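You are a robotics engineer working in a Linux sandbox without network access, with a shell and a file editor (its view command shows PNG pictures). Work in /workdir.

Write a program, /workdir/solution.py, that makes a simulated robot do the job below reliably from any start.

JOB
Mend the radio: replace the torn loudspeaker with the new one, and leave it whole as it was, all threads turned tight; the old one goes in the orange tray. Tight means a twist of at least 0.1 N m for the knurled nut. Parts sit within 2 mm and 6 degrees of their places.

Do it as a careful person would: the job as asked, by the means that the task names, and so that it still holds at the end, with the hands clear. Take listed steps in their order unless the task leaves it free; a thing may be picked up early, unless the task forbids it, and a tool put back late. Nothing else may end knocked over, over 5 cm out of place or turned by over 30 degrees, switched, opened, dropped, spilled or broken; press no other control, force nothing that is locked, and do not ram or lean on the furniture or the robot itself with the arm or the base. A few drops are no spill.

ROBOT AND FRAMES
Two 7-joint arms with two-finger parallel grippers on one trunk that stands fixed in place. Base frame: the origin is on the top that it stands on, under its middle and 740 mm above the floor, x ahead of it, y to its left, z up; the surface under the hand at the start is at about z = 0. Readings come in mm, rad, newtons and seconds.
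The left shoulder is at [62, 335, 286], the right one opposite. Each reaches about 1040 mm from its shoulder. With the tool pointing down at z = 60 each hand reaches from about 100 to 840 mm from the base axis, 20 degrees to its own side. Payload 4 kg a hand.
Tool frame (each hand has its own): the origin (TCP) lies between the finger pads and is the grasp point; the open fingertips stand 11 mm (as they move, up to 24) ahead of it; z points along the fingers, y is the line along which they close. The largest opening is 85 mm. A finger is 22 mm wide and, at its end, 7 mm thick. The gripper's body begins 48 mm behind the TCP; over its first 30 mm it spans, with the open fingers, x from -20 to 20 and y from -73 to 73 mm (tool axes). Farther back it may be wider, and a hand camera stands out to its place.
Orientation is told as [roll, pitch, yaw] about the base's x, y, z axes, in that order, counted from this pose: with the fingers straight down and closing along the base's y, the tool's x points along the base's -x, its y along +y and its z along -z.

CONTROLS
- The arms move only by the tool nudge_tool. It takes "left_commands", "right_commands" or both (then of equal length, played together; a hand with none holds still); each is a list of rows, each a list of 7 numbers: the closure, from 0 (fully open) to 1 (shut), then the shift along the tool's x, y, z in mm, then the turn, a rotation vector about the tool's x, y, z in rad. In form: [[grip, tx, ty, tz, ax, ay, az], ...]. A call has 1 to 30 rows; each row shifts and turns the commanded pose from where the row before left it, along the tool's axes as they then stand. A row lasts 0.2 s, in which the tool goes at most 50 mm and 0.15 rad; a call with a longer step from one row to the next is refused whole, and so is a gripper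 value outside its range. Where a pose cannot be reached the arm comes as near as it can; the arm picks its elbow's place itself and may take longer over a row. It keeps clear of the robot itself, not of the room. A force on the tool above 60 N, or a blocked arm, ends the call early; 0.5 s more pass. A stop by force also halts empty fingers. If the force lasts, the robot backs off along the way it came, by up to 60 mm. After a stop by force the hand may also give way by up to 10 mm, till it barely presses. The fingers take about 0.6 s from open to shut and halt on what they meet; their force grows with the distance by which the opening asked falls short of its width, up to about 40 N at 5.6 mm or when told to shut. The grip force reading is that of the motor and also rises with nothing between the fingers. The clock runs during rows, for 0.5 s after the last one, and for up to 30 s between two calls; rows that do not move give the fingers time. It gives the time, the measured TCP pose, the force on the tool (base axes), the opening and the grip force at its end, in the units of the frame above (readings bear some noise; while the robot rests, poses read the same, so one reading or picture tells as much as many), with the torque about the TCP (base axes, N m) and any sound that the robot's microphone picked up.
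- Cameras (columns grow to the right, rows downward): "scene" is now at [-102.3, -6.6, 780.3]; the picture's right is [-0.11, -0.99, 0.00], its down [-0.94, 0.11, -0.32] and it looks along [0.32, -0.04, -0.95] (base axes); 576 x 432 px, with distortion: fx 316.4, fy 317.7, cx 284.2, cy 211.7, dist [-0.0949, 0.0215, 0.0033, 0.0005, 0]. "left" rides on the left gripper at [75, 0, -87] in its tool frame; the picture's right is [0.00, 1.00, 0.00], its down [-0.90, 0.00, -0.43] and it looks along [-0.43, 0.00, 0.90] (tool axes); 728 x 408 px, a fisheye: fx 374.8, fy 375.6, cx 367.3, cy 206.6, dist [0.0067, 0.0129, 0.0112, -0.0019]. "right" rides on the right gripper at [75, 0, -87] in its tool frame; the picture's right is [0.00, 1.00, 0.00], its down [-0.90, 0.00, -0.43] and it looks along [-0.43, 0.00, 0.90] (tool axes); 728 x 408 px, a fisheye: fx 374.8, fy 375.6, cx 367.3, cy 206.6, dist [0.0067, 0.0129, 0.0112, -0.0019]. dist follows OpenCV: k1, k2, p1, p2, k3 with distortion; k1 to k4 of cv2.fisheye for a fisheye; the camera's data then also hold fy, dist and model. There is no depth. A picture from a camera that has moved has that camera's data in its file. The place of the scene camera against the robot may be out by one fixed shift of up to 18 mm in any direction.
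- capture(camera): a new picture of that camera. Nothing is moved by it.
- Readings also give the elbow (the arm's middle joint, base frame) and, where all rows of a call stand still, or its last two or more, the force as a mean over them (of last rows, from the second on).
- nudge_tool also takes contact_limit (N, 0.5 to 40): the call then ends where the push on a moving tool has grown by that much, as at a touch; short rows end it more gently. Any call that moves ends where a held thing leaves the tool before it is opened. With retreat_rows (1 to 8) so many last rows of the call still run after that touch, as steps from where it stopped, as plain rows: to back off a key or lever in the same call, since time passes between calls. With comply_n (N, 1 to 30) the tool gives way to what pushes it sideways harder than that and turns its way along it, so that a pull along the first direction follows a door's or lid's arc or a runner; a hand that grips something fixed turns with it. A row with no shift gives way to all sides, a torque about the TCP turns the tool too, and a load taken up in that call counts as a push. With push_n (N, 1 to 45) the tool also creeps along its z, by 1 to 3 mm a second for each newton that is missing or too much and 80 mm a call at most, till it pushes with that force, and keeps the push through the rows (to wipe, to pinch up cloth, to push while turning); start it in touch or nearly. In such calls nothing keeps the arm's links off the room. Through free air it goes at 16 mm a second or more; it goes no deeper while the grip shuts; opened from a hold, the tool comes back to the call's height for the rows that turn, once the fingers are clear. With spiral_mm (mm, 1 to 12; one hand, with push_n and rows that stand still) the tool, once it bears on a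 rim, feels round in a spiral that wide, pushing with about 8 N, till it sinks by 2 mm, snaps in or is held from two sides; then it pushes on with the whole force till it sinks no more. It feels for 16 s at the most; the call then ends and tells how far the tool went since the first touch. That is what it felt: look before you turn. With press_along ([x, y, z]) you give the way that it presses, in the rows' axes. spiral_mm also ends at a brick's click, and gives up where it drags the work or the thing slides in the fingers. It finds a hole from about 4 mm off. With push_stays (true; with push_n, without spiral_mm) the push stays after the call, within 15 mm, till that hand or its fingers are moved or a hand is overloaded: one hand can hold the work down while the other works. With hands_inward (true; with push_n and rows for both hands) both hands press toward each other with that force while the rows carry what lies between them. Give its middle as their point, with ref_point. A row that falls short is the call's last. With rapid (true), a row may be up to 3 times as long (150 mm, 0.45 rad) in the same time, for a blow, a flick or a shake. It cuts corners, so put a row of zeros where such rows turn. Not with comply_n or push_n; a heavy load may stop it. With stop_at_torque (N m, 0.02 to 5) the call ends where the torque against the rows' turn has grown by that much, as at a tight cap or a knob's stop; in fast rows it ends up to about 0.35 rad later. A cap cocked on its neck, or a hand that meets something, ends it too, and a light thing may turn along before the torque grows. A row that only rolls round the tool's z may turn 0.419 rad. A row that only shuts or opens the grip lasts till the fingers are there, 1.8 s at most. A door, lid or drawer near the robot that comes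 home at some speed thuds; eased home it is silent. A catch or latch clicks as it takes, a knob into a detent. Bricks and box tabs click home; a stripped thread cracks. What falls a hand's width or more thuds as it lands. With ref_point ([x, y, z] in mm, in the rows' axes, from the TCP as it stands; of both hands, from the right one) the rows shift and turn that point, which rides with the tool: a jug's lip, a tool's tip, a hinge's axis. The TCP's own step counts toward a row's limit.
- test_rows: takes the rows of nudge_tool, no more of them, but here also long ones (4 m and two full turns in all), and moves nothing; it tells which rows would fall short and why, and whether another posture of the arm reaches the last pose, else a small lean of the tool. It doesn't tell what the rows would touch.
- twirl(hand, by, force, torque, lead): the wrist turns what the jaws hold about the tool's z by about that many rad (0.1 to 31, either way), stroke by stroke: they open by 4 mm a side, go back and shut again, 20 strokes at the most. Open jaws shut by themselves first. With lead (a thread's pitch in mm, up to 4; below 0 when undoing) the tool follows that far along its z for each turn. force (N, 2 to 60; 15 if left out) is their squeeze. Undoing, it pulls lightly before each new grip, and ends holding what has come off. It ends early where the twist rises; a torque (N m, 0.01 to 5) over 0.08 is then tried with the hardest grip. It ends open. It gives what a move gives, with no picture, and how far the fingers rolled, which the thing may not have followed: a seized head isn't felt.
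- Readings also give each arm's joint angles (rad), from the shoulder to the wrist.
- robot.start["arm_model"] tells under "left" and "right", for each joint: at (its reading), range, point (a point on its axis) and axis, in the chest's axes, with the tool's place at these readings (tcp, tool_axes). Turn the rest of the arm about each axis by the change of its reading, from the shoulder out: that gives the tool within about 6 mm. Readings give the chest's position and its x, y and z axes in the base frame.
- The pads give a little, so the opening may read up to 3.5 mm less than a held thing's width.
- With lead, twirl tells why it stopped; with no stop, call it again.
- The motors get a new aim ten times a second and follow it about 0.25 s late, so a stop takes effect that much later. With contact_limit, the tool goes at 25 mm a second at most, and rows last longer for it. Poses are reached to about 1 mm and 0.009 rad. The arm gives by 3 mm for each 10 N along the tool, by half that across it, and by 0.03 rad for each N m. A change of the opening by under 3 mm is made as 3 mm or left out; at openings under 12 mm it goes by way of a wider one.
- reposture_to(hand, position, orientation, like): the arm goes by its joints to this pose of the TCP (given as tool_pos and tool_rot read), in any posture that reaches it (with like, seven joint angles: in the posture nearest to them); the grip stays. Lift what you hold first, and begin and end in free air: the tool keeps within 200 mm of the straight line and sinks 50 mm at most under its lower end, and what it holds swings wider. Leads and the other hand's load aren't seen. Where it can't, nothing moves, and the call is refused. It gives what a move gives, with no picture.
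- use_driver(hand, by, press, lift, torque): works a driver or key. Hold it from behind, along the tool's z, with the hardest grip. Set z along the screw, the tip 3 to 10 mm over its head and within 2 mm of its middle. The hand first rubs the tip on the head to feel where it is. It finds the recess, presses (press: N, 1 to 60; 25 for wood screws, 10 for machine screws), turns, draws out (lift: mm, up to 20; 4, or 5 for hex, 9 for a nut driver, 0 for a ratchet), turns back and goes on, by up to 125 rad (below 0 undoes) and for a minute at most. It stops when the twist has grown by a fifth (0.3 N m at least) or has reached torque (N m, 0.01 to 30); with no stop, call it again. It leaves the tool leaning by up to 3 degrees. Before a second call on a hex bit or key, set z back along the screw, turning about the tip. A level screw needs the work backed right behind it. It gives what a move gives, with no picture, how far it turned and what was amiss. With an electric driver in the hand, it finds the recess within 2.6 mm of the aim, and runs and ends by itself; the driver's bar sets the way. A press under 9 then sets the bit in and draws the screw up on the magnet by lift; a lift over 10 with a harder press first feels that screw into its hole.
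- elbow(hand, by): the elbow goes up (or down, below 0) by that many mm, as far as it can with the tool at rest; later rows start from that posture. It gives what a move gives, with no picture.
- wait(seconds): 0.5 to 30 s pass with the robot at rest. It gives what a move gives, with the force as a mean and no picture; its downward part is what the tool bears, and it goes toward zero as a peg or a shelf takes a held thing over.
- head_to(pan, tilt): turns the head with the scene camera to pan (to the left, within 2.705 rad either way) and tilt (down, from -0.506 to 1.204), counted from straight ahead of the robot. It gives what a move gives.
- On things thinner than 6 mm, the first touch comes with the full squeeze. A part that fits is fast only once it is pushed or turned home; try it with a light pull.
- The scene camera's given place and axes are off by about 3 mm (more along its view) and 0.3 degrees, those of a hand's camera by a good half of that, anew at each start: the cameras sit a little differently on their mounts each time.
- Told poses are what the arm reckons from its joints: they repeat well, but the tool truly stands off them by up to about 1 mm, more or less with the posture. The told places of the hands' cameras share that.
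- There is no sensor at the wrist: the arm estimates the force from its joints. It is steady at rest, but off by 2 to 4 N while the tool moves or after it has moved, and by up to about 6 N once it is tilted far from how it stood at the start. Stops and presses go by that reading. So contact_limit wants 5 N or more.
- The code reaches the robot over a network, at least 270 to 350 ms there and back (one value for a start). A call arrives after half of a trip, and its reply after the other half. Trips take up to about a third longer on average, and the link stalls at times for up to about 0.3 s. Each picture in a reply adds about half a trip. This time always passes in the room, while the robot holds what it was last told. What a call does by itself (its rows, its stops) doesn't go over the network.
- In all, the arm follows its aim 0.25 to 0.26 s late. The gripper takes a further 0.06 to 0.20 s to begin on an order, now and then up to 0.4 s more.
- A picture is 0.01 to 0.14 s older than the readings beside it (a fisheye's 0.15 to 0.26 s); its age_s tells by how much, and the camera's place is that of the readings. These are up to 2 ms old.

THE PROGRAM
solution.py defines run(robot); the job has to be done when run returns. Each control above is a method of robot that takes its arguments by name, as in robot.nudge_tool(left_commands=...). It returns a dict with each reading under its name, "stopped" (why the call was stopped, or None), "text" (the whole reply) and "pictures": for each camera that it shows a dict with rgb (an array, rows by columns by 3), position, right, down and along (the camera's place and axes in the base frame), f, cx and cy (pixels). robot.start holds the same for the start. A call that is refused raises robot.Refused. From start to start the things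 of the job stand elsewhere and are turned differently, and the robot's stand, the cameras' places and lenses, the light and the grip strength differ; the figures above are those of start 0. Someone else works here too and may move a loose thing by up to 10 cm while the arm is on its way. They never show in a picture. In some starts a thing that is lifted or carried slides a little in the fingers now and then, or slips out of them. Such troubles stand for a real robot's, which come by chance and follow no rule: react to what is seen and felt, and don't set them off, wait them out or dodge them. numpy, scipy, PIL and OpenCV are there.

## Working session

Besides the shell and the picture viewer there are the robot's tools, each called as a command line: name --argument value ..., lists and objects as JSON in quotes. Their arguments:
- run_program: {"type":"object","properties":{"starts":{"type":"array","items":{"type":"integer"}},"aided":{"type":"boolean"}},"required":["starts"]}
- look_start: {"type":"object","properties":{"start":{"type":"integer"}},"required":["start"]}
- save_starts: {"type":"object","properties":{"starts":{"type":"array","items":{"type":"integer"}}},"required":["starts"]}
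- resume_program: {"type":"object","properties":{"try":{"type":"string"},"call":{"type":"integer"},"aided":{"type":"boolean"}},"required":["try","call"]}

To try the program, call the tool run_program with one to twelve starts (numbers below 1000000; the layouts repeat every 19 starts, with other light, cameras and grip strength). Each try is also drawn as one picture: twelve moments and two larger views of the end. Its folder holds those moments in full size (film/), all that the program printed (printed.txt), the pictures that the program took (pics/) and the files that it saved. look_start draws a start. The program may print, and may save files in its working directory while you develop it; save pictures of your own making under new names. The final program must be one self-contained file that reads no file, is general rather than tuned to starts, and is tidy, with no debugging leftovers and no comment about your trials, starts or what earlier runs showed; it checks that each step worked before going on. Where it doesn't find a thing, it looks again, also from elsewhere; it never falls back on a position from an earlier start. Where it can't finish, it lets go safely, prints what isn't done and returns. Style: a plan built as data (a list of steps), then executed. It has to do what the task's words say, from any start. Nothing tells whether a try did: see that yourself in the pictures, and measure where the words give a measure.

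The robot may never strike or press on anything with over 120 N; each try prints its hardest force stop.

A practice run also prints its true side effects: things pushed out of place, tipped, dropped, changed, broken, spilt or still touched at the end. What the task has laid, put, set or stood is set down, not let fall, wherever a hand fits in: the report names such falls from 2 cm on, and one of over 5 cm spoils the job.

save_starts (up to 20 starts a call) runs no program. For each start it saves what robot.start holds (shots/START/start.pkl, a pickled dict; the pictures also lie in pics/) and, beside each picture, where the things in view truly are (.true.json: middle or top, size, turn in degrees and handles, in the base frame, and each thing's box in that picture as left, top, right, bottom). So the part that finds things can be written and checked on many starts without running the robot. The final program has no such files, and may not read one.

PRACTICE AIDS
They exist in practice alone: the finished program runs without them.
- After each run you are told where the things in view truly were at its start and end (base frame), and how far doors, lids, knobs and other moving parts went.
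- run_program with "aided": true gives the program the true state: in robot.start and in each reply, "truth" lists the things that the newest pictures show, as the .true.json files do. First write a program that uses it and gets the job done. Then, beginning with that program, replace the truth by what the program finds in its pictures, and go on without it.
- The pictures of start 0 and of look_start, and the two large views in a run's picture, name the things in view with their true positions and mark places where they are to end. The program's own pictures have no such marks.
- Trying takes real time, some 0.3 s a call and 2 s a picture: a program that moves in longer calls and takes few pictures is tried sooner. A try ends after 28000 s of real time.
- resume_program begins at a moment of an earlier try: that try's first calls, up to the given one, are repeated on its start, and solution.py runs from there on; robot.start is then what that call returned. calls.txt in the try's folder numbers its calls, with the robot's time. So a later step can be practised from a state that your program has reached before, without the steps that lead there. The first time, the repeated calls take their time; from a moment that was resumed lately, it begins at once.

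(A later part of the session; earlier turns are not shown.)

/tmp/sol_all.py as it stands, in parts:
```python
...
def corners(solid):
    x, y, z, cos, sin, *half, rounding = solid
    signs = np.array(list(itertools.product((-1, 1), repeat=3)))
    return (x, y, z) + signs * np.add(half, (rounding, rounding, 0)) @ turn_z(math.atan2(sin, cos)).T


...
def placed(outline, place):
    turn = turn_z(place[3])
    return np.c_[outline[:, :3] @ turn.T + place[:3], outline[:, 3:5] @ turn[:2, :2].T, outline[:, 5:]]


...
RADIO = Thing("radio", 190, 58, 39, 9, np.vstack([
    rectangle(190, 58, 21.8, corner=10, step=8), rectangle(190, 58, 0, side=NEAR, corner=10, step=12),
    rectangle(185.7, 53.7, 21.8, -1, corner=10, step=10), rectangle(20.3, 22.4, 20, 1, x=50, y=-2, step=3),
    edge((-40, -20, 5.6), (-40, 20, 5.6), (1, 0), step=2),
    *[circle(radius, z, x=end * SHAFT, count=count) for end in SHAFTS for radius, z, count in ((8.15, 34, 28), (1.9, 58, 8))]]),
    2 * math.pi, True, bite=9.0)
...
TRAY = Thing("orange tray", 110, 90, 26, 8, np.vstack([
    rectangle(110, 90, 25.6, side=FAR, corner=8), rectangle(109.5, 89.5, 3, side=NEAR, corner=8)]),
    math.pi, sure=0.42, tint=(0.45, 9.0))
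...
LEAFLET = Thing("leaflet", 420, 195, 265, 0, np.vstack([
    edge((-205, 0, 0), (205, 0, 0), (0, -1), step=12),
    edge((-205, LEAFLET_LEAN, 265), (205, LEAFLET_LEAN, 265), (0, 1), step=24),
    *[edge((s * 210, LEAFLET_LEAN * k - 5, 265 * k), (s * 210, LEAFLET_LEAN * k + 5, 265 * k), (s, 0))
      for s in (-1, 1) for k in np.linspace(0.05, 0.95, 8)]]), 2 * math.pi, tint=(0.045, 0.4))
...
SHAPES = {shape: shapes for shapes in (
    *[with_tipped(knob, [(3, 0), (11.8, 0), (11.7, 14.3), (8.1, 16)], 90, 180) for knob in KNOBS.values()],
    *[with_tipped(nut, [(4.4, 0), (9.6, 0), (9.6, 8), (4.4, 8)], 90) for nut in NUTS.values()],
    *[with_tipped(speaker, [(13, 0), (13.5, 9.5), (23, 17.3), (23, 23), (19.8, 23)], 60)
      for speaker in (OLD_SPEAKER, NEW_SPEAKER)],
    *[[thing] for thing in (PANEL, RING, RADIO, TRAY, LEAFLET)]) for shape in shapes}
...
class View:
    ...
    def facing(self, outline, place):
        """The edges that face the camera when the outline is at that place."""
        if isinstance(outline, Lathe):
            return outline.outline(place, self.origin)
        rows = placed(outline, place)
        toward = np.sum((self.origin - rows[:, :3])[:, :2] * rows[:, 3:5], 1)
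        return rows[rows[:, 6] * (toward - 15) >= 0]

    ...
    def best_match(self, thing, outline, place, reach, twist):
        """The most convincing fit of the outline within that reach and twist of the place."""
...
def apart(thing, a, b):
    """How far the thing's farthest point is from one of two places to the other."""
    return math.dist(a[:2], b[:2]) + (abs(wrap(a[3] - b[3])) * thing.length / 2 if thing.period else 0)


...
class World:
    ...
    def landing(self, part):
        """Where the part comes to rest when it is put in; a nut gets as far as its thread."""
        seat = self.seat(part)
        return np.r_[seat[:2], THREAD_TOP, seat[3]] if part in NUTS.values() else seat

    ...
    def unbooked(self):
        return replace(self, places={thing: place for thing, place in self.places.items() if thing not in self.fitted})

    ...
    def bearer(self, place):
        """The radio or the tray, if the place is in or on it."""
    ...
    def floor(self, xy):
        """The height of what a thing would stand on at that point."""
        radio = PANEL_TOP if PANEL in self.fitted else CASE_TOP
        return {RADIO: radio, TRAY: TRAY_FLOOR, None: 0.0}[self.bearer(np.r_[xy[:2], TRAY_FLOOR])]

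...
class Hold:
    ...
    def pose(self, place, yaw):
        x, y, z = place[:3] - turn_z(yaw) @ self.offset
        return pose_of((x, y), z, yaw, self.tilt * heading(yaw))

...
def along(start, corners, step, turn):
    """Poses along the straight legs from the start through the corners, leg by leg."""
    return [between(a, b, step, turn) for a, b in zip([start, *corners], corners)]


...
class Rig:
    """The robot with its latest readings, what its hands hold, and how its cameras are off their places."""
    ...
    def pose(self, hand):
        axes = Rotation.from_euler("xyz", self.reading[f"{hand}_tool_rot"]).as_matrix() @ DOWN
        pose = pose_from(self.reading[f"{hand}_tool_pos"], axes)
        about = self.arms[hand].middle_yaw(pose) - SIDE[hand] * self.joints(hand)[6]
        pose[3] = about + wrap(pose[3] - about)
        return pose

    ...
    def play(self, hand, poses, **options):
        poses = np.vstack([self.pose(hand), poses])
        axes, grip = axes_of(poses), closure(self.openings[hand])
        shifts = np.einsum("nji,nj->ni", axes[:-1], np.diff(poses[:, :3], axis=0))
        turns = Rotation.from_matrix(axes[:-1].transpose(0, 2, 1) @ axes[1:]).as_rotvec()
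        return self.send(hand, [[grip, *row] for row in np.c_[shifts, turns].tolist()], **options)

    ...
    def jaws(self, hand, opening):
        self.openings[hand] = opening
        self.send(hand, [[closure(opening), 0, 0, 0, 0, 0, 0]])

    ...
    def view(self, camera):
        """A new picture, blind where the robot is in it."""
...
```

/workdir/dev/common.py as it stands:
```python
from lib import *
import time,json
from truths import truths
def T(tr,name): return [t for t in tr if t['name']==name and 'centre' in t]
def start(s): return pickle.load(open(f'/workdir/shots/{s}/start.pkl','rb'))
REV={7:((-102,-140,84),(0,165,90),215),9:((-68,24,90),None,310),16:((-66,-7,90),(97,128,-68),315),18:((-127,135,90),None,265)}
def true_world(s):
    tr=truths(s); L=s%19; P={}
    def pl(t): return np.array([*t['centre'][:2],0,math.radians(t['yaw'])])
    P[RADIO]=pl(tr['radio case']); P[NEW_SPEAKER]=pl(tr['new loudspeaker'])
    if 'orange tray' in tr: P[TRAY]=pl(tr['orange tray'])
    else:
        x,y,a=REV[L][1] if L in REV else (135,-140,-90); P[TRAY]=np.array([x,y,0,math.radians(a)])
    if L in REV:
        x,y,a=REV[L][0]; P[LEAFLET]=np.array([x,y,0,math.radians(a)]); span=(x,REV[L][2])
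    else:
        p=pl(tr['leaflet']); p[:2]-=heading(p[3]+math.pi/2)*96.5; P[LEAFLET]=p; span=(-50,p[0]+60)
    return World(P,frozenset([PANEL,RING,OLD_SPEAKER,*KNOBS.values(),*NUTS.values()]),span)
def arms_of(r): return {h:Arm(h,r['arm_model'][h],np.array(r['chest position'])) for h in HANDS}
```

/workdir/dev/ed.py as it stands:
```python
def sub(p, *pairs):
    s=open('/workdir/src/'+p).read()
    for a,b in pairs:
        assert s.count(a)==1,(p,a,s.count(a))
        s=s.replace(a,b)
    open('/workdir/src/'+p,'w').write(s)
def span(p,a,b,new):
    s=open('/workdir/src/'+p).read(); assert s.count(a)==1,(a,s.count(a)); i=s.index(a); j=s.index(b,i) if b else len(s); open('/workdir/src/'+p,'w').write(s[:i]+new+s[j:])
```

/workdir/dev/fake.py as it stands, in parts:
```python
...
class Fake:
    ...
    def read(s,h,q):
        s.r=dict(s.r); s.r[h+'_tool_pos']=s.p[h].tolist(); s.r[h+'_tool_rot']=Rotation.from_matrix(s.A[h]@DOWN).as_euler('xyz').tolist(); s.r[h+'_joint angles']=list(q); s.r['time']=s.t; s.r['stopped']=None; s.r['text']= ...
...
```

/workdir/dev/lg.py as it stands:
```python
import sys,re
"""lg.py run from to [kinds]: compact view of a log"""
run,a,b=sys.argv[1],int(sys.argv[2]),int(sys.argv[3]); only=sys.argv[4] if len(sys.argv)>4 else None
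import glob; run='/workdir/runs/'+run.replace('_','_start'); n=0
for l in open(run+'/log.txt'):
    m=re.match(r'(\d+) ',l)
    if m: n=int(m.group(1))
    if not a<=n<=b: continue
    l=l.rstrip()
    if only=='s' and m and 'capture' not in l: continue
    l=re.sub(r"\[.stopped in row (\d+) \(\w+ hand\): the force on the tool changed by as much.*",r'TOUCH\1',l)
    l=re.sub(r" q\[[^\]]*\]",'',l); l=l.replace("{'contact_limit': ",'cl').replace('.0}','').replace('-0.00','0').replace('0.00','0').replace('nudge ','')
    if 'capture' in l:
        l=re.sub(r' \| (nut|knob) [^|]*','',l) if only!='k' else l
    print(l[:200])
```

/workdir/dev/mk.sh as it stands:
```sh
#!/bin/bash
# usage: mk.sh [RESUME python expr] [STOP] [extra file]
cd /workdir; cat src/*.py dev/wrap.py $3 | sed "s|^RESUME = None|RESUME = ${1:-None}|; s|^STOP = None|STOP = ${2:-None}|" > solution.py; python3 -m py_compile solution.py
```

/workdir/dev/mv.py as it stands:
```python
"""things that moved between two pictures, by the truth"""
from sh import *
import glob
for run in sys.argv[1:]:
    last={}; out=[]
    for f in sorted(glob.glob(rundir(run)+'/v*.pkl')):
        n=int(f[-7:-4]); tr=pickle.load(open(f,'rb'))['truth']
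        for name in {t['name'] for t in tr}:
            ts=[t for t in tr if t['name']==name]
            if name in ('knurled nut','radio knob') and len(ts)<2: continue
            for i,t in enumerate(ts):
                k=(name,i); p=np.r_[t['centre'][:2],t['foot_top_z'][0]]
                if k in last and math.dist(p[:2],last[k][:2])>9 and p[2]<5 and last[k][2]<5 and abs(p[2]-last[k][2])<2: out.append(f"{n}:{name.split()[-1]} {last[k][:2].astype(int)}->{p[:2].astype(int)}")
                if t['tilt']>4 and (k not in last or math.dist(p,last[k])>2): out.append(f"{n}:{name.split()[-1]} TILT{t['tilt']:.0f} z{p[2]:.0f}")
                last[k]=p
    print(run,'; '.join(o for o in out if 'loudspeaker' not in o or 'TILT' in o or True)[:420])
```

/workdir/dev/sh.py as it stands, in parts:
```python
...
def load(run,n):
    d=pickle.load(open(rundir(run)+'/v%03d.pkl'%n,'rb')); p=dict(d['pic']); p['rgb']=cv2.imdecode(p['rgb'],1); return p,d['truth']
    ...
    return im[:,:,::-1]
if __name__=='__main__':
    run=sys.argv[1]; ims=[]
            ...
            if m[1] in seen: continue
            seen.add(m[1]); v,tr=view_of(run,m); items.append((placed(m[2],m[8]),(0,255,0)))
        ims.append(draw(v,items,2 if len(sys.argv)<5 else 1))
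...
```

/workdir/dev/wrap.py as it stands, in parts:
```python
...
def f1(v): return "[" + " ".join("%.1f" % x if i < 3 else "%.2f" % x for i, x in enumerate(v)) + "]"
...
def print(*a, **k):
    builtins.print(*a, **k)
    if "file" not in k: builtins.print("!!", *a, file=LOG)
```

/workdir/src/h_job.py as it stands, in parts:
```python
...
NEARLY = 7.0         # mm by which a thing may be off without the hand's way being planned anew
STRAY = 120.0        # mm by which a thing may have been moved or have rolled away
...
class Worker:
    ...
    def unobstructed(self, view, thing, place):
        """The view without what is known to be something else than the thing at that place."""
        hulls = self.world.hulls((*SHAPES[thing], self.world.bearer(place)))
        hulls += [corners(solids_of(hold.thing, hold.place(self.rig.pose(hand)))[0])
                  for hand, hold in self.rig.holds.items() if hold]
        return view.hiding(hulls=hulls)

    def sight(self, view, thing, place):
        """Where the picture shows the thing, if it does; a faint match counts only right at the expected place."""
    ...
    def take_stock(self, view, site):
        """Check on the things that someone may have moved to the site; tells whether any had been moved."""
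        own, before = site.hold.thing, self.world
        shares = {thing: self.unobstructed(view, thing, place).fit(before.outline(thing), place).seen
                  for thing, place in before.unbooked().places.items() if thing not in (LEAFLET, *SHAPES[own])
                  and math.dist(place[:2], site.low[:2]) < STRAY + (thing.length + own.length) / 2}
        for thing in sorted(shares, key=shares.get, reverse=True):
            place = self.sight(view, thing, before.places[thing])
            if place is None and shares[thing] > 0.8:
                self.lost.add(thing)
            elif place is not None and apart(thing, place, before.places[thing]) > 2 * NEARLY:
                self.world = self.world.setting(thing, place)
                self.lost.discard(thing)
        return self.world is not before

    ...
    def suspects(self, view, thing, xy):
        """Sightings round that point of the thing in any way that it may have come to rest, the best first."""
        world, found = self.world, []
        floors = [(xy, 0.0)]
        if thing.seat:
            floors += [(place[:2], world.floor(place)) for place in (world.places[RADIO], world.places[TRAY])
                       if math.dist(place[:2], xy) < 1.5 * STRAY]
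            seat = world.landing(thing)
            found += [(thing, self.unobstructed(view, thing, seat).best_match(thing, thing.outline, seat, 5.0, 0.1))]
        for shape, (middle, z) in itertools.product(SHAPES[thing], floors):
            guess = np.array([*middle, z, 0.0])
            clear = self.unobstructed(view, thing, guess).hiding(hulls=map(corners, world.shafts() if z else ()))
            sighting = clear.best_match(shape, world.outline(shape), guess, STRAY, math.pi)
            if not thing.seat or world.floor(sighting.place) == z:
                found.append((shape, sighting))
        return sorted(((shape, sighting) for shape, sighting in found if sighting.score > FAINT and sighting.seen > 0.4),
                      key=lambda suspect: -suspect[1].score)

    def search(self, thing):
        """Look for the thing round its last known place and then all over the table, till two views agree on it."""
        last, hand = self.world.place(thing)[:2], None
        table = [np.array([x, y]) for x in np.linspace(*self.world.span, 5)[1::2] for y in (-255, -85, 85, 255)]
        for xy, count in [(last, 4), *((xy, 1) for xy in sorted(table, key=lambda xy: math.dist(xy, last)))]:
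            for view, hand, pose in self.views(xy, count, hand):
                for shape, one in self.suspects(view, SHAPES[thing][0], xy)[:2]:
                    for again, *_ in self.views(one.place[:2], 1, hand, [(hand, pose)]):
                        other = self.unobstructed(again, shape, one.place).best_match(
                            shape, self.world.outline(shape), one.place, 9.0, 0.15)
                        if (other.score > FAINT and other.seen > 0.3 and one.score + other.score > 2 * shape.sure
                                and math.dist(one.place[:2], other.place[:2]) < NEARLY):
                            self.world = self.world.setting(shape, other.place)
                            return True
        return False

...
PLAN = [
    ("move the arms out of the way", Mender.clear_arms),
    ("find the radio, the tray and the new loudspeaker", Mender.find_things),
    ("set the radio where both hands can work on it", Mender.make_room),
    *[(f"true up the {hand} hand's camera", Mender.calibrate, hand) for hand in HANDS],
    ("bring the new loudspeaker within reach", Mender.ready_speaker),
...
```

```bash
cd /workdir/dev && python3 - <<'E'
s=open('sh.py').read()
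s=s.replace("items.append((placed(m[2],m[8]),(0,255,0)))","items.append((v.facing(shape_outline(m),m[8]),(0,255,0))); items.append((v.facing(shape_outline(m),m[3]),(255,0,0)))")
s=s.replace("if __name__","""def shape_outline(m):
    return m[2] if not isinstance(m[2],float) else next(t.outline for t in SHAPES if t.name==m[1] and abs(t.tip-m[2])<0.02)
if __name__""")
open('sh.py','w').write(s)
E
python3 lg.py 030_14 353 373 s | cut -c1-170; python3 sh.py 030_14 355
```

```text
== 22 put the radio back in its place (after call 353, t 1189)
355 capture right case 228,3 z0 y-90 | loudspeaker 228,3 z4 y81 | grille 228,3 z28 y-90 | panel 228,3 z22 y-90| knob 228,73 z48 y-90| knob 228,-67 z48 y-90 | loudspeaker 
    see torn loudspeaker r9 guess [130.2 -96.4 4.0 -1.44] -> [130.2 -96.4 4.0 -1.44] (-82.5) score 0 seen 0
    see torn loudspeaker r30 guess [130.2 -96.4 4.0 -1.44] -> [151.2 -75.1 4.0 -1.44] (-82.5) score 0.33 seen 1.00
    see torn loudspeaker r120 guess [130.2 -96.4 4.0 -1.44] -> [151.2 -75.1 4.0 -1.44] (-82.5) score 0.33 seen 1.00
    see orange tray r9 guess [130.5 -96.3 0.0 0.13] -> [129.9 -96.6 0.0 0.12] (6.9) score 0.45 seen 0.71
357 capture right case 228,3 z0 y-90 | loudspeaker 228,3 z4 y81 | grille 228,3 z28 y-90 | panel 228,3 z22 y-90| knob 228,73 z48 y-90| knob 228,-67 z48 y-90 | loudspeaker 
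    see radio r9 guess [228.4 3.8 0.0 -1.58] -> [228.4 4.0 0.0 -1.58] (-90.3) score 0.68 seen 0.74
    see orange tray r9 guess [130.5 -96.3 0.0 0.13] -> [131.7 -94.1 0.0 0.12] (7.1) score 0.71 seen 0.19
    see orange tray r30 guess [130.5 -96.3 0.0 0.13] -> [131.7 -94.1 0.0 0.12] (7.1) score 0.71 seen 0.19
    see orange tray r120 guess [130.5 -96.3 0.0 0.13] -> [120.4 -95.2 0.0 0.13] (7.4) score 0.46 seen 0.27
    see torn loudspeaker r9 guess [130.2 -96.4 4.0 -1.44] -> [136.4 -90.0 4.0 -1.44] (-82.5) score 0.21 seen 0.06
    see torn loudspeaker r30 guess [130.2 -96.4 4.0 -1.44] -> [149.8 -66.3 4.0 -1.44] (-82.5) score 0.26 seen 0.18
    see torn loudspeaker r120 guess [130.2 -96.4 4.0 -1.44] -> [94.5 8.1 4.0 -1.44] (-82.5) score 0.25 seen 0.41
365 capture right case 167,137 z0 y-85 | loudspeaker 167,137 z4 y86 | grille 167,137 z28 y-85 | panel 167,137 z22 y-85| knob 160,207 z48 y-84| knob 173,67 z48 y-85 | loud
    see radio r9 guess [166.9 137.9 0.0 -1.48] -> [167.5 137.7 0.0 -1.48] (-84.9) score 0.65 seen 0.74
== 23 take the hands clear (after call 365, t 1214)
369 capture right case 167,137 z0 y-85 | loudspeaker 167,137 z4 y86 | grille 167,137 z28 y-85 | panel 167,137 z22 y-85| knob 160,207 z48 y-84| knob 173,67 z48 y-85 | loud
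    see torn loudspeaker r5 guess [167.5 137.7 4.0 -1.48] -> [164.7 145.4 4.0 -1.48] (-84.9) score 0.37 seen 1.00
    see torn loudspeaker r120 guess [130.2 -96.4 0.0 0] -> [88.3 -17.4 0.0 0] (0.0) score 0.40 seen 0.30
    see torn loudspeaker r120 guess [130.5 -96.3 4.0 0] -> [131.1 -95.2 4.0 0] (0.0) score 0.88 seen 1.00
    see tipped torn loudspeaker r120 guess [130.2 -96.4 0.0 0] -> [250.7 -68.4 0.0 -1.13] (-64.9) score 0.24 seen 0.62
    see tipped torn loudspeaker r120 guess [130.5 -96.3 4.0 0] -> [131.3 -95.1 4.0 -0.02] (-1.1) score 0.62 seen 1.00
371 capture right case 167,137 z0 y-85 | loudspeaker 167,137 z4 y86 | grille 167,137 z28 y-85 | panel 167,137 z22 y-85| knob 160,207 z48 y-84| knob 173,67 z48 y-85 | loud
    see torn loudspeaker r9 guess [131.1 -95.2 4.0 0] -> [130.6 -95.6 4.0 0] (0.0) score 0.67 seen 1.00
!! all done, t 1239.2 calls 373
```

View /tmp/o.png

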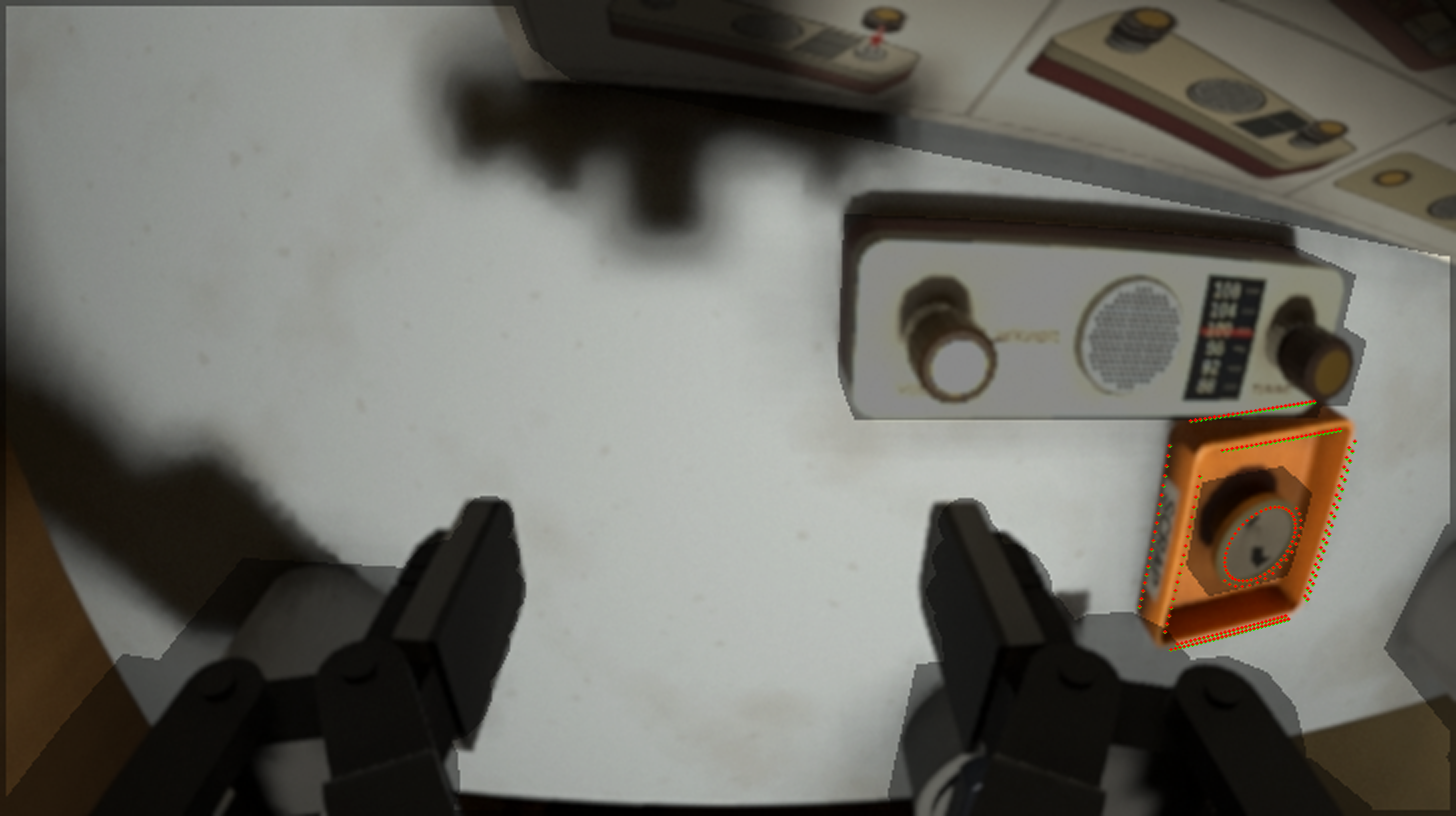

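```bash
cd /workdir/dev && python3 - <<'E'
from ed import *
sub('h_job.py',
("""                  for thing, place in before.unbooked().places.items() if thing not in (LEAFLET, *SHAPES[own])
                  and math.dist""","""                  for thing, place in before.unbooked().places.items()
                  if thing not in (LEAFLET, *SHAPES[own]) and before.bearer(place) is None
                  and math.dist"""),
("""            place = self.sight(view, thing, before.places[thing])
            if place is None and shares[thing] > 0.8:
                self.lost.add(thing)
            elif place is not None and apart(thing, place, before.places[thing]) > 2 * NEARLY:
""","""            known = before.places[thing]
            place = self.sight(view, thing, known)
            if place is None and shares[thing] > 0.8 and math.dist(known[:2], view.origin[:2]) < 0.8 * view.origin[2]:
                self.lost.add(thing)
            elif place is not None and apart(thing, place, known) > (3 if thing is TRAY else 2) * NEARLY:
"""),
("""        world, found = self.world, []
        floors = [(xy, 0.0)]
        if thing.seat:
            floors += [(place[:2], world.floor(place)) for place in (world.places[RADIO], world.places[TRAY])
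                       if math.dist(place[:2], xy) < 1.5 * STRAY]
            seat = world.landing(thing)
            found += [(thing, self.unobstructed(view, thing, seat).best_match(thing, thing.outline, seat, 5.0, 0.1))]
        for shape, (middle, z) in itertools.product(SHAPES[thing], floors):
""","""        world, found, upright = self.world, [], SHAPES[thing][0]
        floors = [(xy, 0.0)]
        if thing.seat:
            floors += [(place[:2], world.floor(place)) for place in (world.places[RADIO], world.places[TRAY])
                       if math.dist(place[:2], xy) < 1.5 * STRAY]
            seat = world.landing(upright)
            if math.dist(seat[:2], world.places[thing][:2]) < 30:
                clear = self.unobstructed(view, upright, seat)
                found.append((upright, clear.best_match(upright, upright.outline, seat, 5.0, 0.1)))
        for shape, (middle, z) in itertools.product(SHAPES[thing], floors):
"""),
("self.suspects(view, SHAPES[thing][0], xy)[:2]","self.suspects(view, thing, xy)[:2]"),
)
E
cat > drops.py <<'E'
# dev only: open the fingers part way along a carry, to try the recovery
SCEN = {1: {6: 0.0, 10: 0.7, 13: 0.5}, 2: {7: 0.7, 11: 0.7, 16: 1.0}, 3: {8: 0.0, 12: 0.5, 20: 0.5}, 4: {9: 0.6, 13: 1.0, 15: 0.3},
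        5: {6: 0.45, 14: 1.0, 18: 0.5}, 6: {11: 0.0, 15: 1.0, 21: 1.0}, 8: {12: 0.0, 14: 0.4, 16: 0.8}, 9: {2: 0.5, 10: 0.0, 12: 1.0}}
def scenario(start):
    for s, sc in SCEN.items():
        if np.allclose(pickle.load(open(f"/workdir/shots/{s}/start.pkl", "rb"))["left_tool_pos"], start["left_tool_pos"], atol=0.3): return dict(sc)
    return {}
TODO, NOW = None, [None]
_carry_out = carry_out
def carry_out(m, robot, *step):
    global TODO
    if TODO is None: TODO = dict(DROPS) if "DROPS" in globals() else scenario(robot.start)
    NOW[0] = PLAN.index(step) if step in PLAN else None
    return _carry_out(m, robot, *step)
_move = Rig.move
def move(rig, hand, corners, leeway=4.0):
    hold = rig.holds[hand]
    if hold and NOW[0] in TODO and math.dist(rig.pose(hand)[:2], corners[-1][:2]) > 25:
        share = TODO.pop(NOW[0]); poses = np.vstack([rig.pose(hand), *along(rig.pose(hand), corners, 20, 0.14)])
        way = np.r_[0, np.cumsum(np.linalg.norm(np.diff(poses[:, :2], axis=0), axis=1))]
        k = int(np.searchsorted(way, share * way[-1] - 1e-6)) if share < 1 else len(poses) - 1
        if k: rig.play(hand, poses[1:k + 1])
        print("DROP", hold.thing.name, share, f1(hold.place(rig.pose(hand))))
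        rig.jaws(hand, hold.thing.width + 6); rig.jaws(hand, 0.0)
    return _move(rig, hand, corners, leeway)
Rig.move = move
E
ls /workdir/shots | tr '\n' ' '; cd /workdir; dev/mk.sh None None dev/drops.py; python3 - <<'E'
import pickle
for s in (1,2,3,4,5,6,8,9): print(s,pickle.load(open(f"/workdir/shots/{s}/start.pkl","rb"))["left_tool_pos"])
E
```

```text
0 1 10 11 12 13 14 15 16 17 18 19 2 20 21 22 23 24 25 26 27 28 29 3 30 31 32 33 34 35 36 37 38 39 4 40 41 42 43 44 45 46 47 48 49 5 50 51 52 53 54 55 56 6 7 8 9 1 [429.9, 162.0, 327.0]
2 [397.0, 232.2, 349.2]
3 [476.6, 407.4, 304.1]
4 [470.9, 271.7, 293.2]
5 [390.3, 242.6, 301.4]
6 [434.6, 466.4, 302.1]
8 [373.3, 43.9, 326.2]
9 [430.4, 399.9, 339.9]
```

run_program --starts '[1,2,3,4,5,6,8,9]' --aided true

```text
start 1: the program ran to its end; ended at 1339 s after 404 calls; force stops 0; side effects: none; picture: runs/031_start1/film.png
truly, at the start (base frame, mm): radio case middle [103.0, 25.0, 29.0], turned -85.0 degrees; new loudspeaker middle [106.0, 203.0, 12.0], turned -56.0 degrees; speaker grille middle [103.0, 25.0, 34.0], turned -85.0 degrees; radio front panel middle [103.0, 25.0, 29.0], turned -85.0 degrees; knurled nut middle [97.0, 95.0, 40.0], turned -85.0 degrees; radio knob middle [97.0, 95.0, 56.0], turned -85.0 degrees; knurled nut middle [109.0, -45.0, 40.0], turned -85.0 degrees; radio knob middle [109.0, -45.0, 56.0], turned -85.0 degrees; orange tray top [148.0, -211.0, 4.0], turned 174.0 degrees; leaflet middle [363.0, 12.0, 133.0], turned -80.0 degrees; orange tray middle [148.0, -211.0, 13.0], turned 174.0 degrees
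truly, at the end (base frame, mm): radio case middle [105.0, 26.0, 29.0], turned -85.0 degrees; speaker grille middle [105.0, 26.0, 34.0], turned -85.0 degrees; radio front panel middle [105.0, 26.0, 29.0], turned -85.0 degrees; knurled nut middle [98.0, 96.0, 40.0], turned -50.0 degrees; radio knob middle [98.0, 96.0, 56.0], turned -81.0 degrees; knurled nut middle [111.0, -44.0, 40.0], turned 130.0 degrees; radio knob middle [111.0, -44.0, 56.0], turned -78.0 degrees; torn loudspeaker middle [147.0, -211.0, 16.0], turned -65.0 degrees; orange tray top [148.0, -211.0, 4.0], turned 174.0 degrees
DROP volume knob 0.0 [195.6 68.3 69.5 -1.58]
While trying to pull off the volume knob: the volume knob slipped out of the fingers.
DROP front panel 0.7 [87.2 -142.9 93.9 -1.83]
While trying to lift off the front panel: the front panel slipped out of the fingers.
DROP new loudspeaker 0.5 [98.1 65.3 119.0 -1.18]
While trying to seat the new loudspeaker: the new loudspeaker slipped out of the fingers.
all done, t 1338.4 calls 404

start 2: the program ran to its end; ended at 327 s after 122 calls; force stops 0; side effects: none; picture: runs/031_start2/film.png
truly, at the start (base frame, mm): radio case middle [140.0, 35.0, 29.0], turned -118.0 degrees; new loudspeaker middle [6.0, 217.0, 12.0], turned 106.0 degrees; speaker grille middle [140.0, 35.0, 34.0], turned -118.0 degrees; radio front panel middle [140.0, 35.0, 29.0], turned -118.0 degrees; knurled nut middle [172.0, 97.0, 40.0], turned -118.0 degrees; radio knob middle [172.0, 97.0, 56.0], turned -118.0 degrees; knurled nut middle [108.0, -27.0, 40.0], turned -118.0 degrees; radio knob middle [108.0, -27.0, 56.0], turned -118.0 degrees; orange tray top [80.0, -190.0, 4.0], turned -90.0 degrees; leaflet middle [350.0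, 33.0, 133.0], turned -94.0 degrees
truly, at the end (base frame, mm): radio case middle [190.0, 0.0, 29.0], turned -90.0 degrees; new loudspeaker middle [58.0, 195.0, 12.0], turned 107.0 degrees; speaker grille middle [190.0, 0.0, 34.0], turned -90.0 degrees; radio front panel middle [190.0, 0.0, 29.0], turned -90.0 degrees; knurled nut middle [190.0, 70.0, 40.0], turned -90.0 degrees; radio knob middle [120.0, -89.0, 8.0], turned -104.0 degrees; knurled nut middle [190.0, -70.0, 40.0], turned -90.0 degrees; radio knob middle [232.0, 58.0, 13.0], turned 45.0 degrees; orange tray top [80.0, -190.0, 4.0], turned -90.0 degrees; leaflet middle [350.0, 33.0, 133.0], turned -94.0 degrees
DROP tuning knob 0.7 [230.5 70.5 77.5 -2.59]
While trying to pull off the tuning knob: the tuning knob slipped out of the fingers.
While trying to pull off the tuning knob: no hand can carry the tipped tuning knob from where it is.
While trying to pull off the tuning knob: no hand can carry the tipped tuning knob from where it is.
While trying to pull off the tuning knob: no hand can carry the tipped tuning knob from where it is.
While trying to pull off the tuning knob: no hand can carry the tipped tuning knob from where it is.
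FAILED at 7 pull off the tuning knob call 122

start 3: the program ran to its end; ended at 810 s after 236 calls; force stops 0; side effects: none; picture: runs/031_start3/film.png
truly, at the start (base frame, mm): radio case middle [157.0, 90.0, 29.0], turned -75.0 degrees; new loudspeaker middle [218.0, 275.0, 12.0], turned -76.0 degrees; speaker grille middle [157.0, 90.0, 34.0], turned -75.0 degrees; radio front panel middle [157.0, 90.0, 29.0], turned -75.0 degrees; knurled nut middle [139.0, 158.0, 40.0], turned -75.0 degrees; radio knob middle [139.0, 158.0, 56.0], turned -75.0 degrees; knurled nut middle [175.0, 23.0, 40.0], turned -75.0 degrees; radio knob middle [175.0, 23.0, 56.0], turned -75.0 degrees; orange tray top [157.0, -94.0, 4.0], turned -85.0 degrees; leaflet middle [371.0, 50.0, 133.0], turned -89.0 degrees; orange tray middle [157.0, -94.0, 13.0], turned -85.0 degrees
truly, at the end (base frame, mm): radio case middle [221.0, 34.0, 29.0], turned -79.0 degrees; new loudspeaker middle [218.0, 275.0, 12.0], turned -76.0 degrees; clamp ring middle [253.0, -105.0, 13.0], turned -102.0 degrees; speaker grille middle [218.0, -211.0, 6.0], turned -75.0 degrees; radio front panel middle [127.0, 165.0, 7.0], turned -90.0 degrees; knurled nut middle [201.0, 181.0, 4.0], turned -13.0 degrees; radio knob middle [158.0, 17.0, 8.0], turned 75.0 degrees; knurled nut middle [52.0, 179.0, 4.0], turned 44.0 degrees; radio knob middle [248.0, -137.0, 8.0], turned 105.0 degrees; torn loudspeaker middle [167.0, -29.0, 15.0], turned -74.0 degrees; orange tray top [157.0, -101.0, 4.0], turned -87.0 degrees; leaflet middle [371.0, 50.0, 133.0], turned -89.0 degrees
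DROP volume nut 0.0 [209.2 96.4 70.8 -1.37]
While trying to unscrew the volume nut: the volume nut slipped out of the fingers.
DROP torn loudspeaker 0.5 [164.9 -34.1 50.3 -1.45]
While trying to lay the torn loudspeaker in the tray: the torn loudspeaker slipped out of the fingers.
The torn loudspeaker is nowhere to be seen.
While trying to lay the torn loudspeaker in the tray: no hand can carry the torn loudspeaker from where it is.
While trying to lay the torn loudspeaker in the tray: no hand can carry the torn loudspeaker from where it is.
While trying to lay the torn loudspeaker in the tray: no hand can carry the torn loudspeaker from where it is.
While trying to lay the torn loudspeaker in the tray: no hand can carry the torn loudspeaker from where it is.
FAILED at 12 lay the torn loudspeaker in the tray call 236

start 4: the program ran to its end; ended at 1599 s after 479 calls; force stops 0; side effects: none; picture: runs/031_start4/film.png
truly, at the start (base frame, mm): radio case middle [160.0, 61.0, 29.0], turned -130.0 degrees; new loudspeaker middle [152.0, 230.0, 12.0], turned 125.0 degrees; speaker grille middle [160.0, 61.0, 34.0], turned -130.0 degrees; radio front panel middle [160.0, 61.0, 29.0], turned -130.0 degrees; knurled nut middle [204.0, 115.0, 40.0], turned -130.0 degrees; radio knob middle [204.0, 115.0, 56.0], turned -130.0 degrees; knurled nut middle [115.0, 7.0, 40.0], turned -130.0 degrees; radio knob middle [115.0, 7.0, 56.0], turned -130.0 degrees; orange tray top [130.0, -190.0, 4.0], turned -90.0 degrees; leaflet middle [393.0, -94.0, 133.0], turned -88.0 degrees; orange tray middle [130.0, -190.0, 13.0], turned -90.0 degrees
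truly, at the end (base frame, mm): radio case middle [216.0, -4.0, 29.0], turned -88.0 degrees; new loudspeaker middle [216.0, -4.0, 16.0], turned -139.0 degrees; clamp ring middle [217.0, -3.0, 29.0], turned -88.0 degrees; speaker grille middle [216.0, -3.0, 34.0], turned -87.0 degrees; radio front panel middle [228.0, 109.0, 34.0], turned -132.0 degrees; knurled nut middle [141.0, 59.0, 4.0], turned 44.0 degrees; radio knob middle [127.0, -75.0, 8.0], turned -90.0 degrees; knurled nut middle [137.0, -47.0, 4.0], turned 70.0 degrees; radio knob middle [81.0, 180.0, 8.0], turned -75.0 degrees; torn loudspeaker middle [130.0, -190.0, 16.0], turned -74.0 degrees; orange tray top [130.0, -190.0, 4.0], turned -90.0 degrees; leaflet middle [393.0, -94.0, 133.0], turned -88.0 degrees; orange tray middle [130.0, -190.0, 13.0], turned -90.0 degrees
DROP tuning nut 0.6 [176.0 -44.4 58.9 -1.05]
While trying to unscrew the tuning nut: the tuning nut slipped out of the fingers.
DROP new loudspeaker 1.0 [214.4 -2.1 71.4 1.61]
While trying to seat the new loudspeaker: the new loudspeaker slipped out of the fingers.
DROP front panel 0.3 [217.7 110.4 87.6 -2.25]
While trying to put back the front panel: the front panel slipped out of the fingers.
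The front panel is nowhere to be seen.
While trying to put back the front panel: the front panel is not to be seen where it was.
The front panel is nowhere to be seen.
While trying to put back the front panel: the front panel is not to be seen where it was.
The front panel is nowhere to be seen.
While trying to put back the front panel: the front panel is not to be seen where it was.
The front panel is nowhere to be seen.
While trying to put back the front panel: the front panel is not to be seen where it was.
FAILED at 15 put back the front panel call 479

start 5: the program ran to its end; ended at 769 s after 233 calls; force stops 0; side effects: none; picture: runs/031_start5/film.png
truly, at the start (base frame, mm): radio case middle [193.0, 72.0, 29.0], turned -88.0 degrees; new loudspeaker middle [45.0, 96.0, 12.0], turned 38.0 degrees; speaker grille middle [193.0, 72.0, 34.0], turned -88.0 degrees; radio front panel middle [193.0, 72.0, 29.0], turned -88.0 degrees; knurled nut middle [190.0, 142.0, 40.0], turned -88.0 degrees; radio knob middle [190.0, 142.0, 56.0], turned -88.0 degrees; knurled nut middle [195.0, 2.0, 40.0], turned -88.0 degrees; radio knob middle [195.0, 2.0, 56.0], turned -88.0 degrees; orange tray top [181.0, -195.0, 4.0], turned 73.0 degrees; leaflet middle [374.0, -44.0, 133.0], turned -86.0 degrees; orange tray middle [181.0, -195.0, 13.0], turned 73.0 degrees
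truly, at the end (base frame, mm): radio case middle [216.0, -1.0, 29.0], turned -89.0 degrees; new loudspeaker middle [217.0, -1.0, 16.0], turned 68.0 degrees; clamp ring middle [154.0, -10.0, 7.0], turned -136.0 degrees; speaker grille middle [163.0, -18.0, 13.0], turned -84.0 degrees; radio front panel middle [158.0, 150.0, 7.0], turned -120.0 degrees; knurled nut middle [98.0, -163.0, 4.0], turned -28.0 degrees; radio knob middle [146.0, -50.0, 8.0], turned -84.0 degrees; knurled nut middle [157.0, 15.0, 4.0], turned 26.0 degrees; radio knob middle [82.0, 180.0, 8.0], turned -90.0 degrees; torn loudspeaker middle [181.0, -196.0, 16.0], turned -92.0 degrees; orange tray top [181.0, -195.0, 4.0], turned 72.0 degrees; leaflet middle [374.0, -44.0, 133.0], turned -86.0 degrees
DROP volume knob 0.45 [149.1 -48.6 68.3 -1.57]
While trying to pull off the volume knob: the volume knob slipped out of the fingers.
DROP clamp ring with the grille 1.0 [217.5 -2.2 70.0 -1.55]
While trying to put back the clamp ring with the grille: the clamp ring with the grille slipped out of the fingers.
While trying to put back the clamp ring with the grille: no hand can carry the clamp ring with the grille from where it is.
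While trying to put back the clamp ring with the grille: no hand can carry the clamp ring with the grille from where it is.
While trying to put back the clamp ring with the grille: no hand can carry the clamp ring with the grille from where it is.
While trying to put back the clamp ring with the grille: no hand can carry the clamp ring with the grille from where it is.
FAILED at 14 put back the clamp ring with the grille call 233

start 6: the program ran to its end; ended at 1441 s after 443 calls; force stops 0; side effects: none; picture: runs/031_start6/film.png
truly, at the start (base frame, mm): radio case middle [162.0, 120.0, 29.0], turned -93.0 degrees; new loudspeaker middle [64.0, 100.0, 12.0], turned 42.0 degrees; speaker grille middle [162.0, 120.0, 34.0], turned -93.0 degrees; radio front panel middle [162.0, 120.0, 29.0], turned -93.0 degrees; knurled nut middle [166.0, 190.0, 40.0], turned -93.0 degrees; radio knob middle [166.0, 190.0, 56.0], turned -93.0 degrees; knurled nut middle [159.0, 50.0, 40.0], turned -93.0 degrees; radio knob middle [159.0, 50.0, 56.0], turned -93.0 degrees; orange tray top [130.0, -140.0, 4.0], turned -90.0 degrees; leaflet middle [362.0, -12.0, 133.0], turned -92.0 degrees; orange tray middle [130.0, -140.0, 13.0], turned -90.0 degrees
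truly, at the end (base frame, mm): radio case middle [164.0, 121.0, 29.0], turned -93.0 degrees; speaker grille middle [164.0, 120.0, 34.0], turned -94.0 degrees; radio front panel middle [164.0, 121.0, 29.0], turned -93.0 degrees; knurled nut middle [167.0, 190.0, 40.0], turned -108.0 degrees; radio knob middle [167.0, 190.0, 56.0], turned -92.0 degrees; knurled nut middle [160.0, 51.0, 40.0], turned -141.0 degrees; radio knob middle [160.0, 51.0, 56.0], turned -87.0 degrees; torn loudspeaker middle [129.0, -141.0, 16.0], turned -89.0 degrees; orange tray top [130.0, -140.0, 4.0], turned -90.0 degrees
DROP clamp ring with the grille 0.0 [208.6 24.2 69.1 -1.56]
While trying to lift out the clamp ring with the grille: the clamp ring with the grille slipped out of the fingers.
DROP front panel 1.0 [209.0 24.1 72.6 -1.56]
While trying to put back the front panel: the front panel slipped out of the fingers.
DROP tuning knob 1.0 [211.3 -44.2 70.5 -1.57]
While trying to press on the tuning knob: the tuning knob slipped out of the fingers.
all done, t 1440.7 calls 443

start 8: the program ran to its end; ended at 767 s after 222 calls; force stops 0; side effects: none; picture: runs/031_start8/film.png
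truly, at the start (base frame, mm): radio case middle [180.0, -14.0, 29.0], turned -75.0 degrees; new loudspeaker middle [135.0, 177.0, 12.0], turned 63.0 degrees; speaker grille middle [180.0, -14.0, 34.0], turned -75.0 degrees; radio front panel middle [180.0, -14.0, 29.0], turned -75.0 degrees; knurled nut middle [162.0, 53.0, 40.0], turned -75.0 degrees; radio knob middle [162.0, 53.0, 56.0], turned -75.0 degrees; knurled nut middle [198.0, -82.0, 40.0], turned -75.0 degrees; radio knob middle [198.0, -82.0, 56.0], turned -75.0 degrees; orange tray top [130.0, -190.0, 4.0], turned -90.0 degrees; leaflet middle [364.0, -37.0, 133.0], turned -90.0 degrees; orange tray middle [130.0, -190.0, 13.0], turned -90.0 degrees
truly, at the end (base frame, mm): radio case middle [185.0, -14.0, 29.0], turned -73.0 degrees; new loudspeaker middle [135.0, 177.0, 12.0], turned 63.0 degrees; clamp ring middle [220.0, 209.0, 2.0], turned -90.0 degrees; speaker grille middle [220.0, 209.0, 7.0], turned -90.0 degrees; radio front panel middle [40.0, 163.0, 7.0], turned -59.0 degrees; knurled nut middle [221.0, -150.0, 4.0], turned -15.0 degrees; radio knob middle [222.0, 121.0, 8.0], turned -76.0 degrees; knurled nut middle [133.0, -75.0, 4.0], turned 90.0 degrees; radio knob middle [236.0, 44.0, 8.0], turned 105.0 degrees; torn loudspeaker middle [189.0, -14.0, 24.0], turned 35.0 degrees; orange tray top [130.0, -190.0, 4.0], turned -90.0 degrees; leaflet middle [364.0, -37.0, 133.0], turned -90.0 degrees
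DROP torn loudspeaker 0.0 [182.8 -13.5 67.5 -1.29]
While trying to lay the torn loudspeaker in the tray: the torn loudspeaker slipped out of the fingers.
The torn loudspeaker is nowhere to be seen.
While trying to lay the torn loudspeaker in the tray: no hand can carry the torn loudspeaker from where it is.
While trying to lay the torn loudspeaker in the tray: no hand can carry the torn loudspeaker from where it is.
While trying to lay the torn loudspeaker in the tray: no hand can carry the torn loudspeaker from where it is.
While trying to lay the torn loudspeaker in the tray: no hand can carry the torn loudspeaker from where it is.
FAILED at 12 lay the torn loudspeaker in the tray call 222

start 9: the program ran to its end; ended at 1211 s after 397 calls; force stops 0; side effects: none; picture: runs/031_start9/film.png
truly, at the start (base frame, mm): radio case middle [233.0, 89.0, 29.0], turned 96.0 degrees; new loudspeaker middle [-1.0, 126.0, 12.0], turned 167.0 degrees; speaker grille middle [233.0, 89.0, 34.0], turned 96.0 degrees; radio front panel middle [233.0, 89.0, 29.0], turned 96.0 degrees; knurled nut middle [240.0, 19.0, 40.0], turned 96.0 degrees; radio knob middle [240.0, 19.0, 56.0], turned 96.0 degrees; knurled nut middle [226.0, 158.0, 40.0], turned 96.0 degrees; radio knob middle [226.0, 158.0, 56.0], turned 96.0 degrees; orange tray top [120.0, 190.0, 4.0], turned 90.0 degrees; orange tray middle [120.0, 190.0, 13.0], turned 90.0 degrees
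truly, at the end (base frame, mm): radio case middle [215.0, -2.0, 29.0], turned 90.0 degrees; new loudspeaker middle [215.0, -2.0, 16.0], turned 169.0 degrees; clamp ring middle [201.0, 70.0, 30.0], turned 98.0 degrees; speaker grille middle [234.0, 166.0, 6.0], turned 88.0 degrees; radio front panel middle [143.0, -149.0, 7.0], turned 105.0 degrees; knurled nut middle [143.0, 30.0, 4.0], turned 16.0 degrees; radio knob middle [249.0, -149.0, 8.0], turned 60.0 degrees; knurled nut middle [247.0, -209.0, 4.0], turned 150.0 degrees; radio knob middle [127.0, 75.0, 8.0], turned 90.0 degrees; torn loudspeaker middle [118.0, 191.0, 16.0], turned 45.0 degrees; orange tray top [120.0, 190.0, 4.0], turned 90.0 degrees; orange tray middle [120.0, 190.0, 13.0], turned 90.0 degrees; leaflet middle [-164.0, 21.0, 133.0], turned 90.0 degrees
DROP radio 0.5 [221.5 36.0 4.6 1.61]
DROP front panel 0.0 [216.5 -2.6 72.4 1.59]
While trying to lift off the front panel: the front panel slipped out of the fingers.
DROP torn loudspeaker 1.0 [118.1 191.5 44.0 0.78]
While trying to lay the torn loudspeaker in the tray: the torn loudspeaker slipped out of the fingers.
While trying to put back the clamp ring with the grille: the clamp ring with the grille has shifted in the fingers.
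While trying to put back the clamp ring with the grille: the clamp ring with the grille is not to be seen where it was.
The clamp ring with the grille is nowhere to be seen.
While trying to put back the clamp ring with the grille: the clamp ring with the grille is not to be seen where it was.
The clamp ring with the grille is nowhere to be seen.
While trying to put back the clamp ring with the grille: the clamp ring with the grille is not to be seen where it was.
The clamp ring with the grille is nowhere to be seen.
While trying to put back the clamp ring with the grille: the clamp ring with the grille is not to be seen where it was.
FAILED at 14 put back the clamp ring with the grille call 397
```

```bash
cd /workdir/dev; grep -E "^==|!!" ../runs/031_start9/log.txt | sed -n 12,24p | cut -c1-140; python3 mv.py 031_3 031_9; grep -E "^==|!!" ../runs/031_start3/log.txt | sed -n 12,18p | cut -c1-140
```

```text
== 10 lift off the front panel (after call 139, t 523)
!! DROP front panel 0.0 [216.5 -2.6 72.4 1.59]
!! While trying to lift off the front panel: the front panel slipped out of the fingers.
== 11 lift out the clamp ring with the grille (after call 168, t 613)
== 12 lay the torn loudspeaker in the tray (after call 182, t 650)
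!! DROP torn loudspeaker 1.0 [118.1 191.5 44.0 0.78]
!! While trying to lay the torn loudspeaker in the tray: the torn loudspeaker slipped out of the fingers.
== 13 seat the new loudspeaker (after call 197, t 694)
== 14 put back the clamp ring with the grille (after call 209, t 721)
!! While trying to put back the clamp ring with the grille: the clamp ring with the grille has shifted in the fingers.
!! While trying to put back the clamp ring with the grille: the clamp ring with the grille is not to be seen where it was.
!! The clamp ring with the grille is nowhere to be seen.
!! While trying to put back the clamp ring with the grille: the clamp ring with the grille is not to be seen where it was.
031_3 24:case [157  90]->[221  26]; 117:nut TILT12 z36; 176:ring TILT164 z0; 192:loudspeaker TILT21 z-6
031_9 29:case [233  89]->[214  -1]; 195:loudspeaker [217  -2]->[118 191]; 217:ring TILT20 z17
== 9 unscrew the tuning nut (after call 121, t 393)
== 10 lift off the front panel (after call 152, t 552)
== 11 lift out the clamp ring with the grille (after call 165, t 584)
== 12 lay the torn loudspeaker in the tray (after call 179, t 624)
!! DROP torn loudspeaker 0.5 [164.9 -34.1 50.3 -1.45]
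!! While trying to lay the torn loudspeaker in the tray: the torn loudspeaker slipped out of the fingers.
!! The torn loudspeaker is nowhere to be seen.
```

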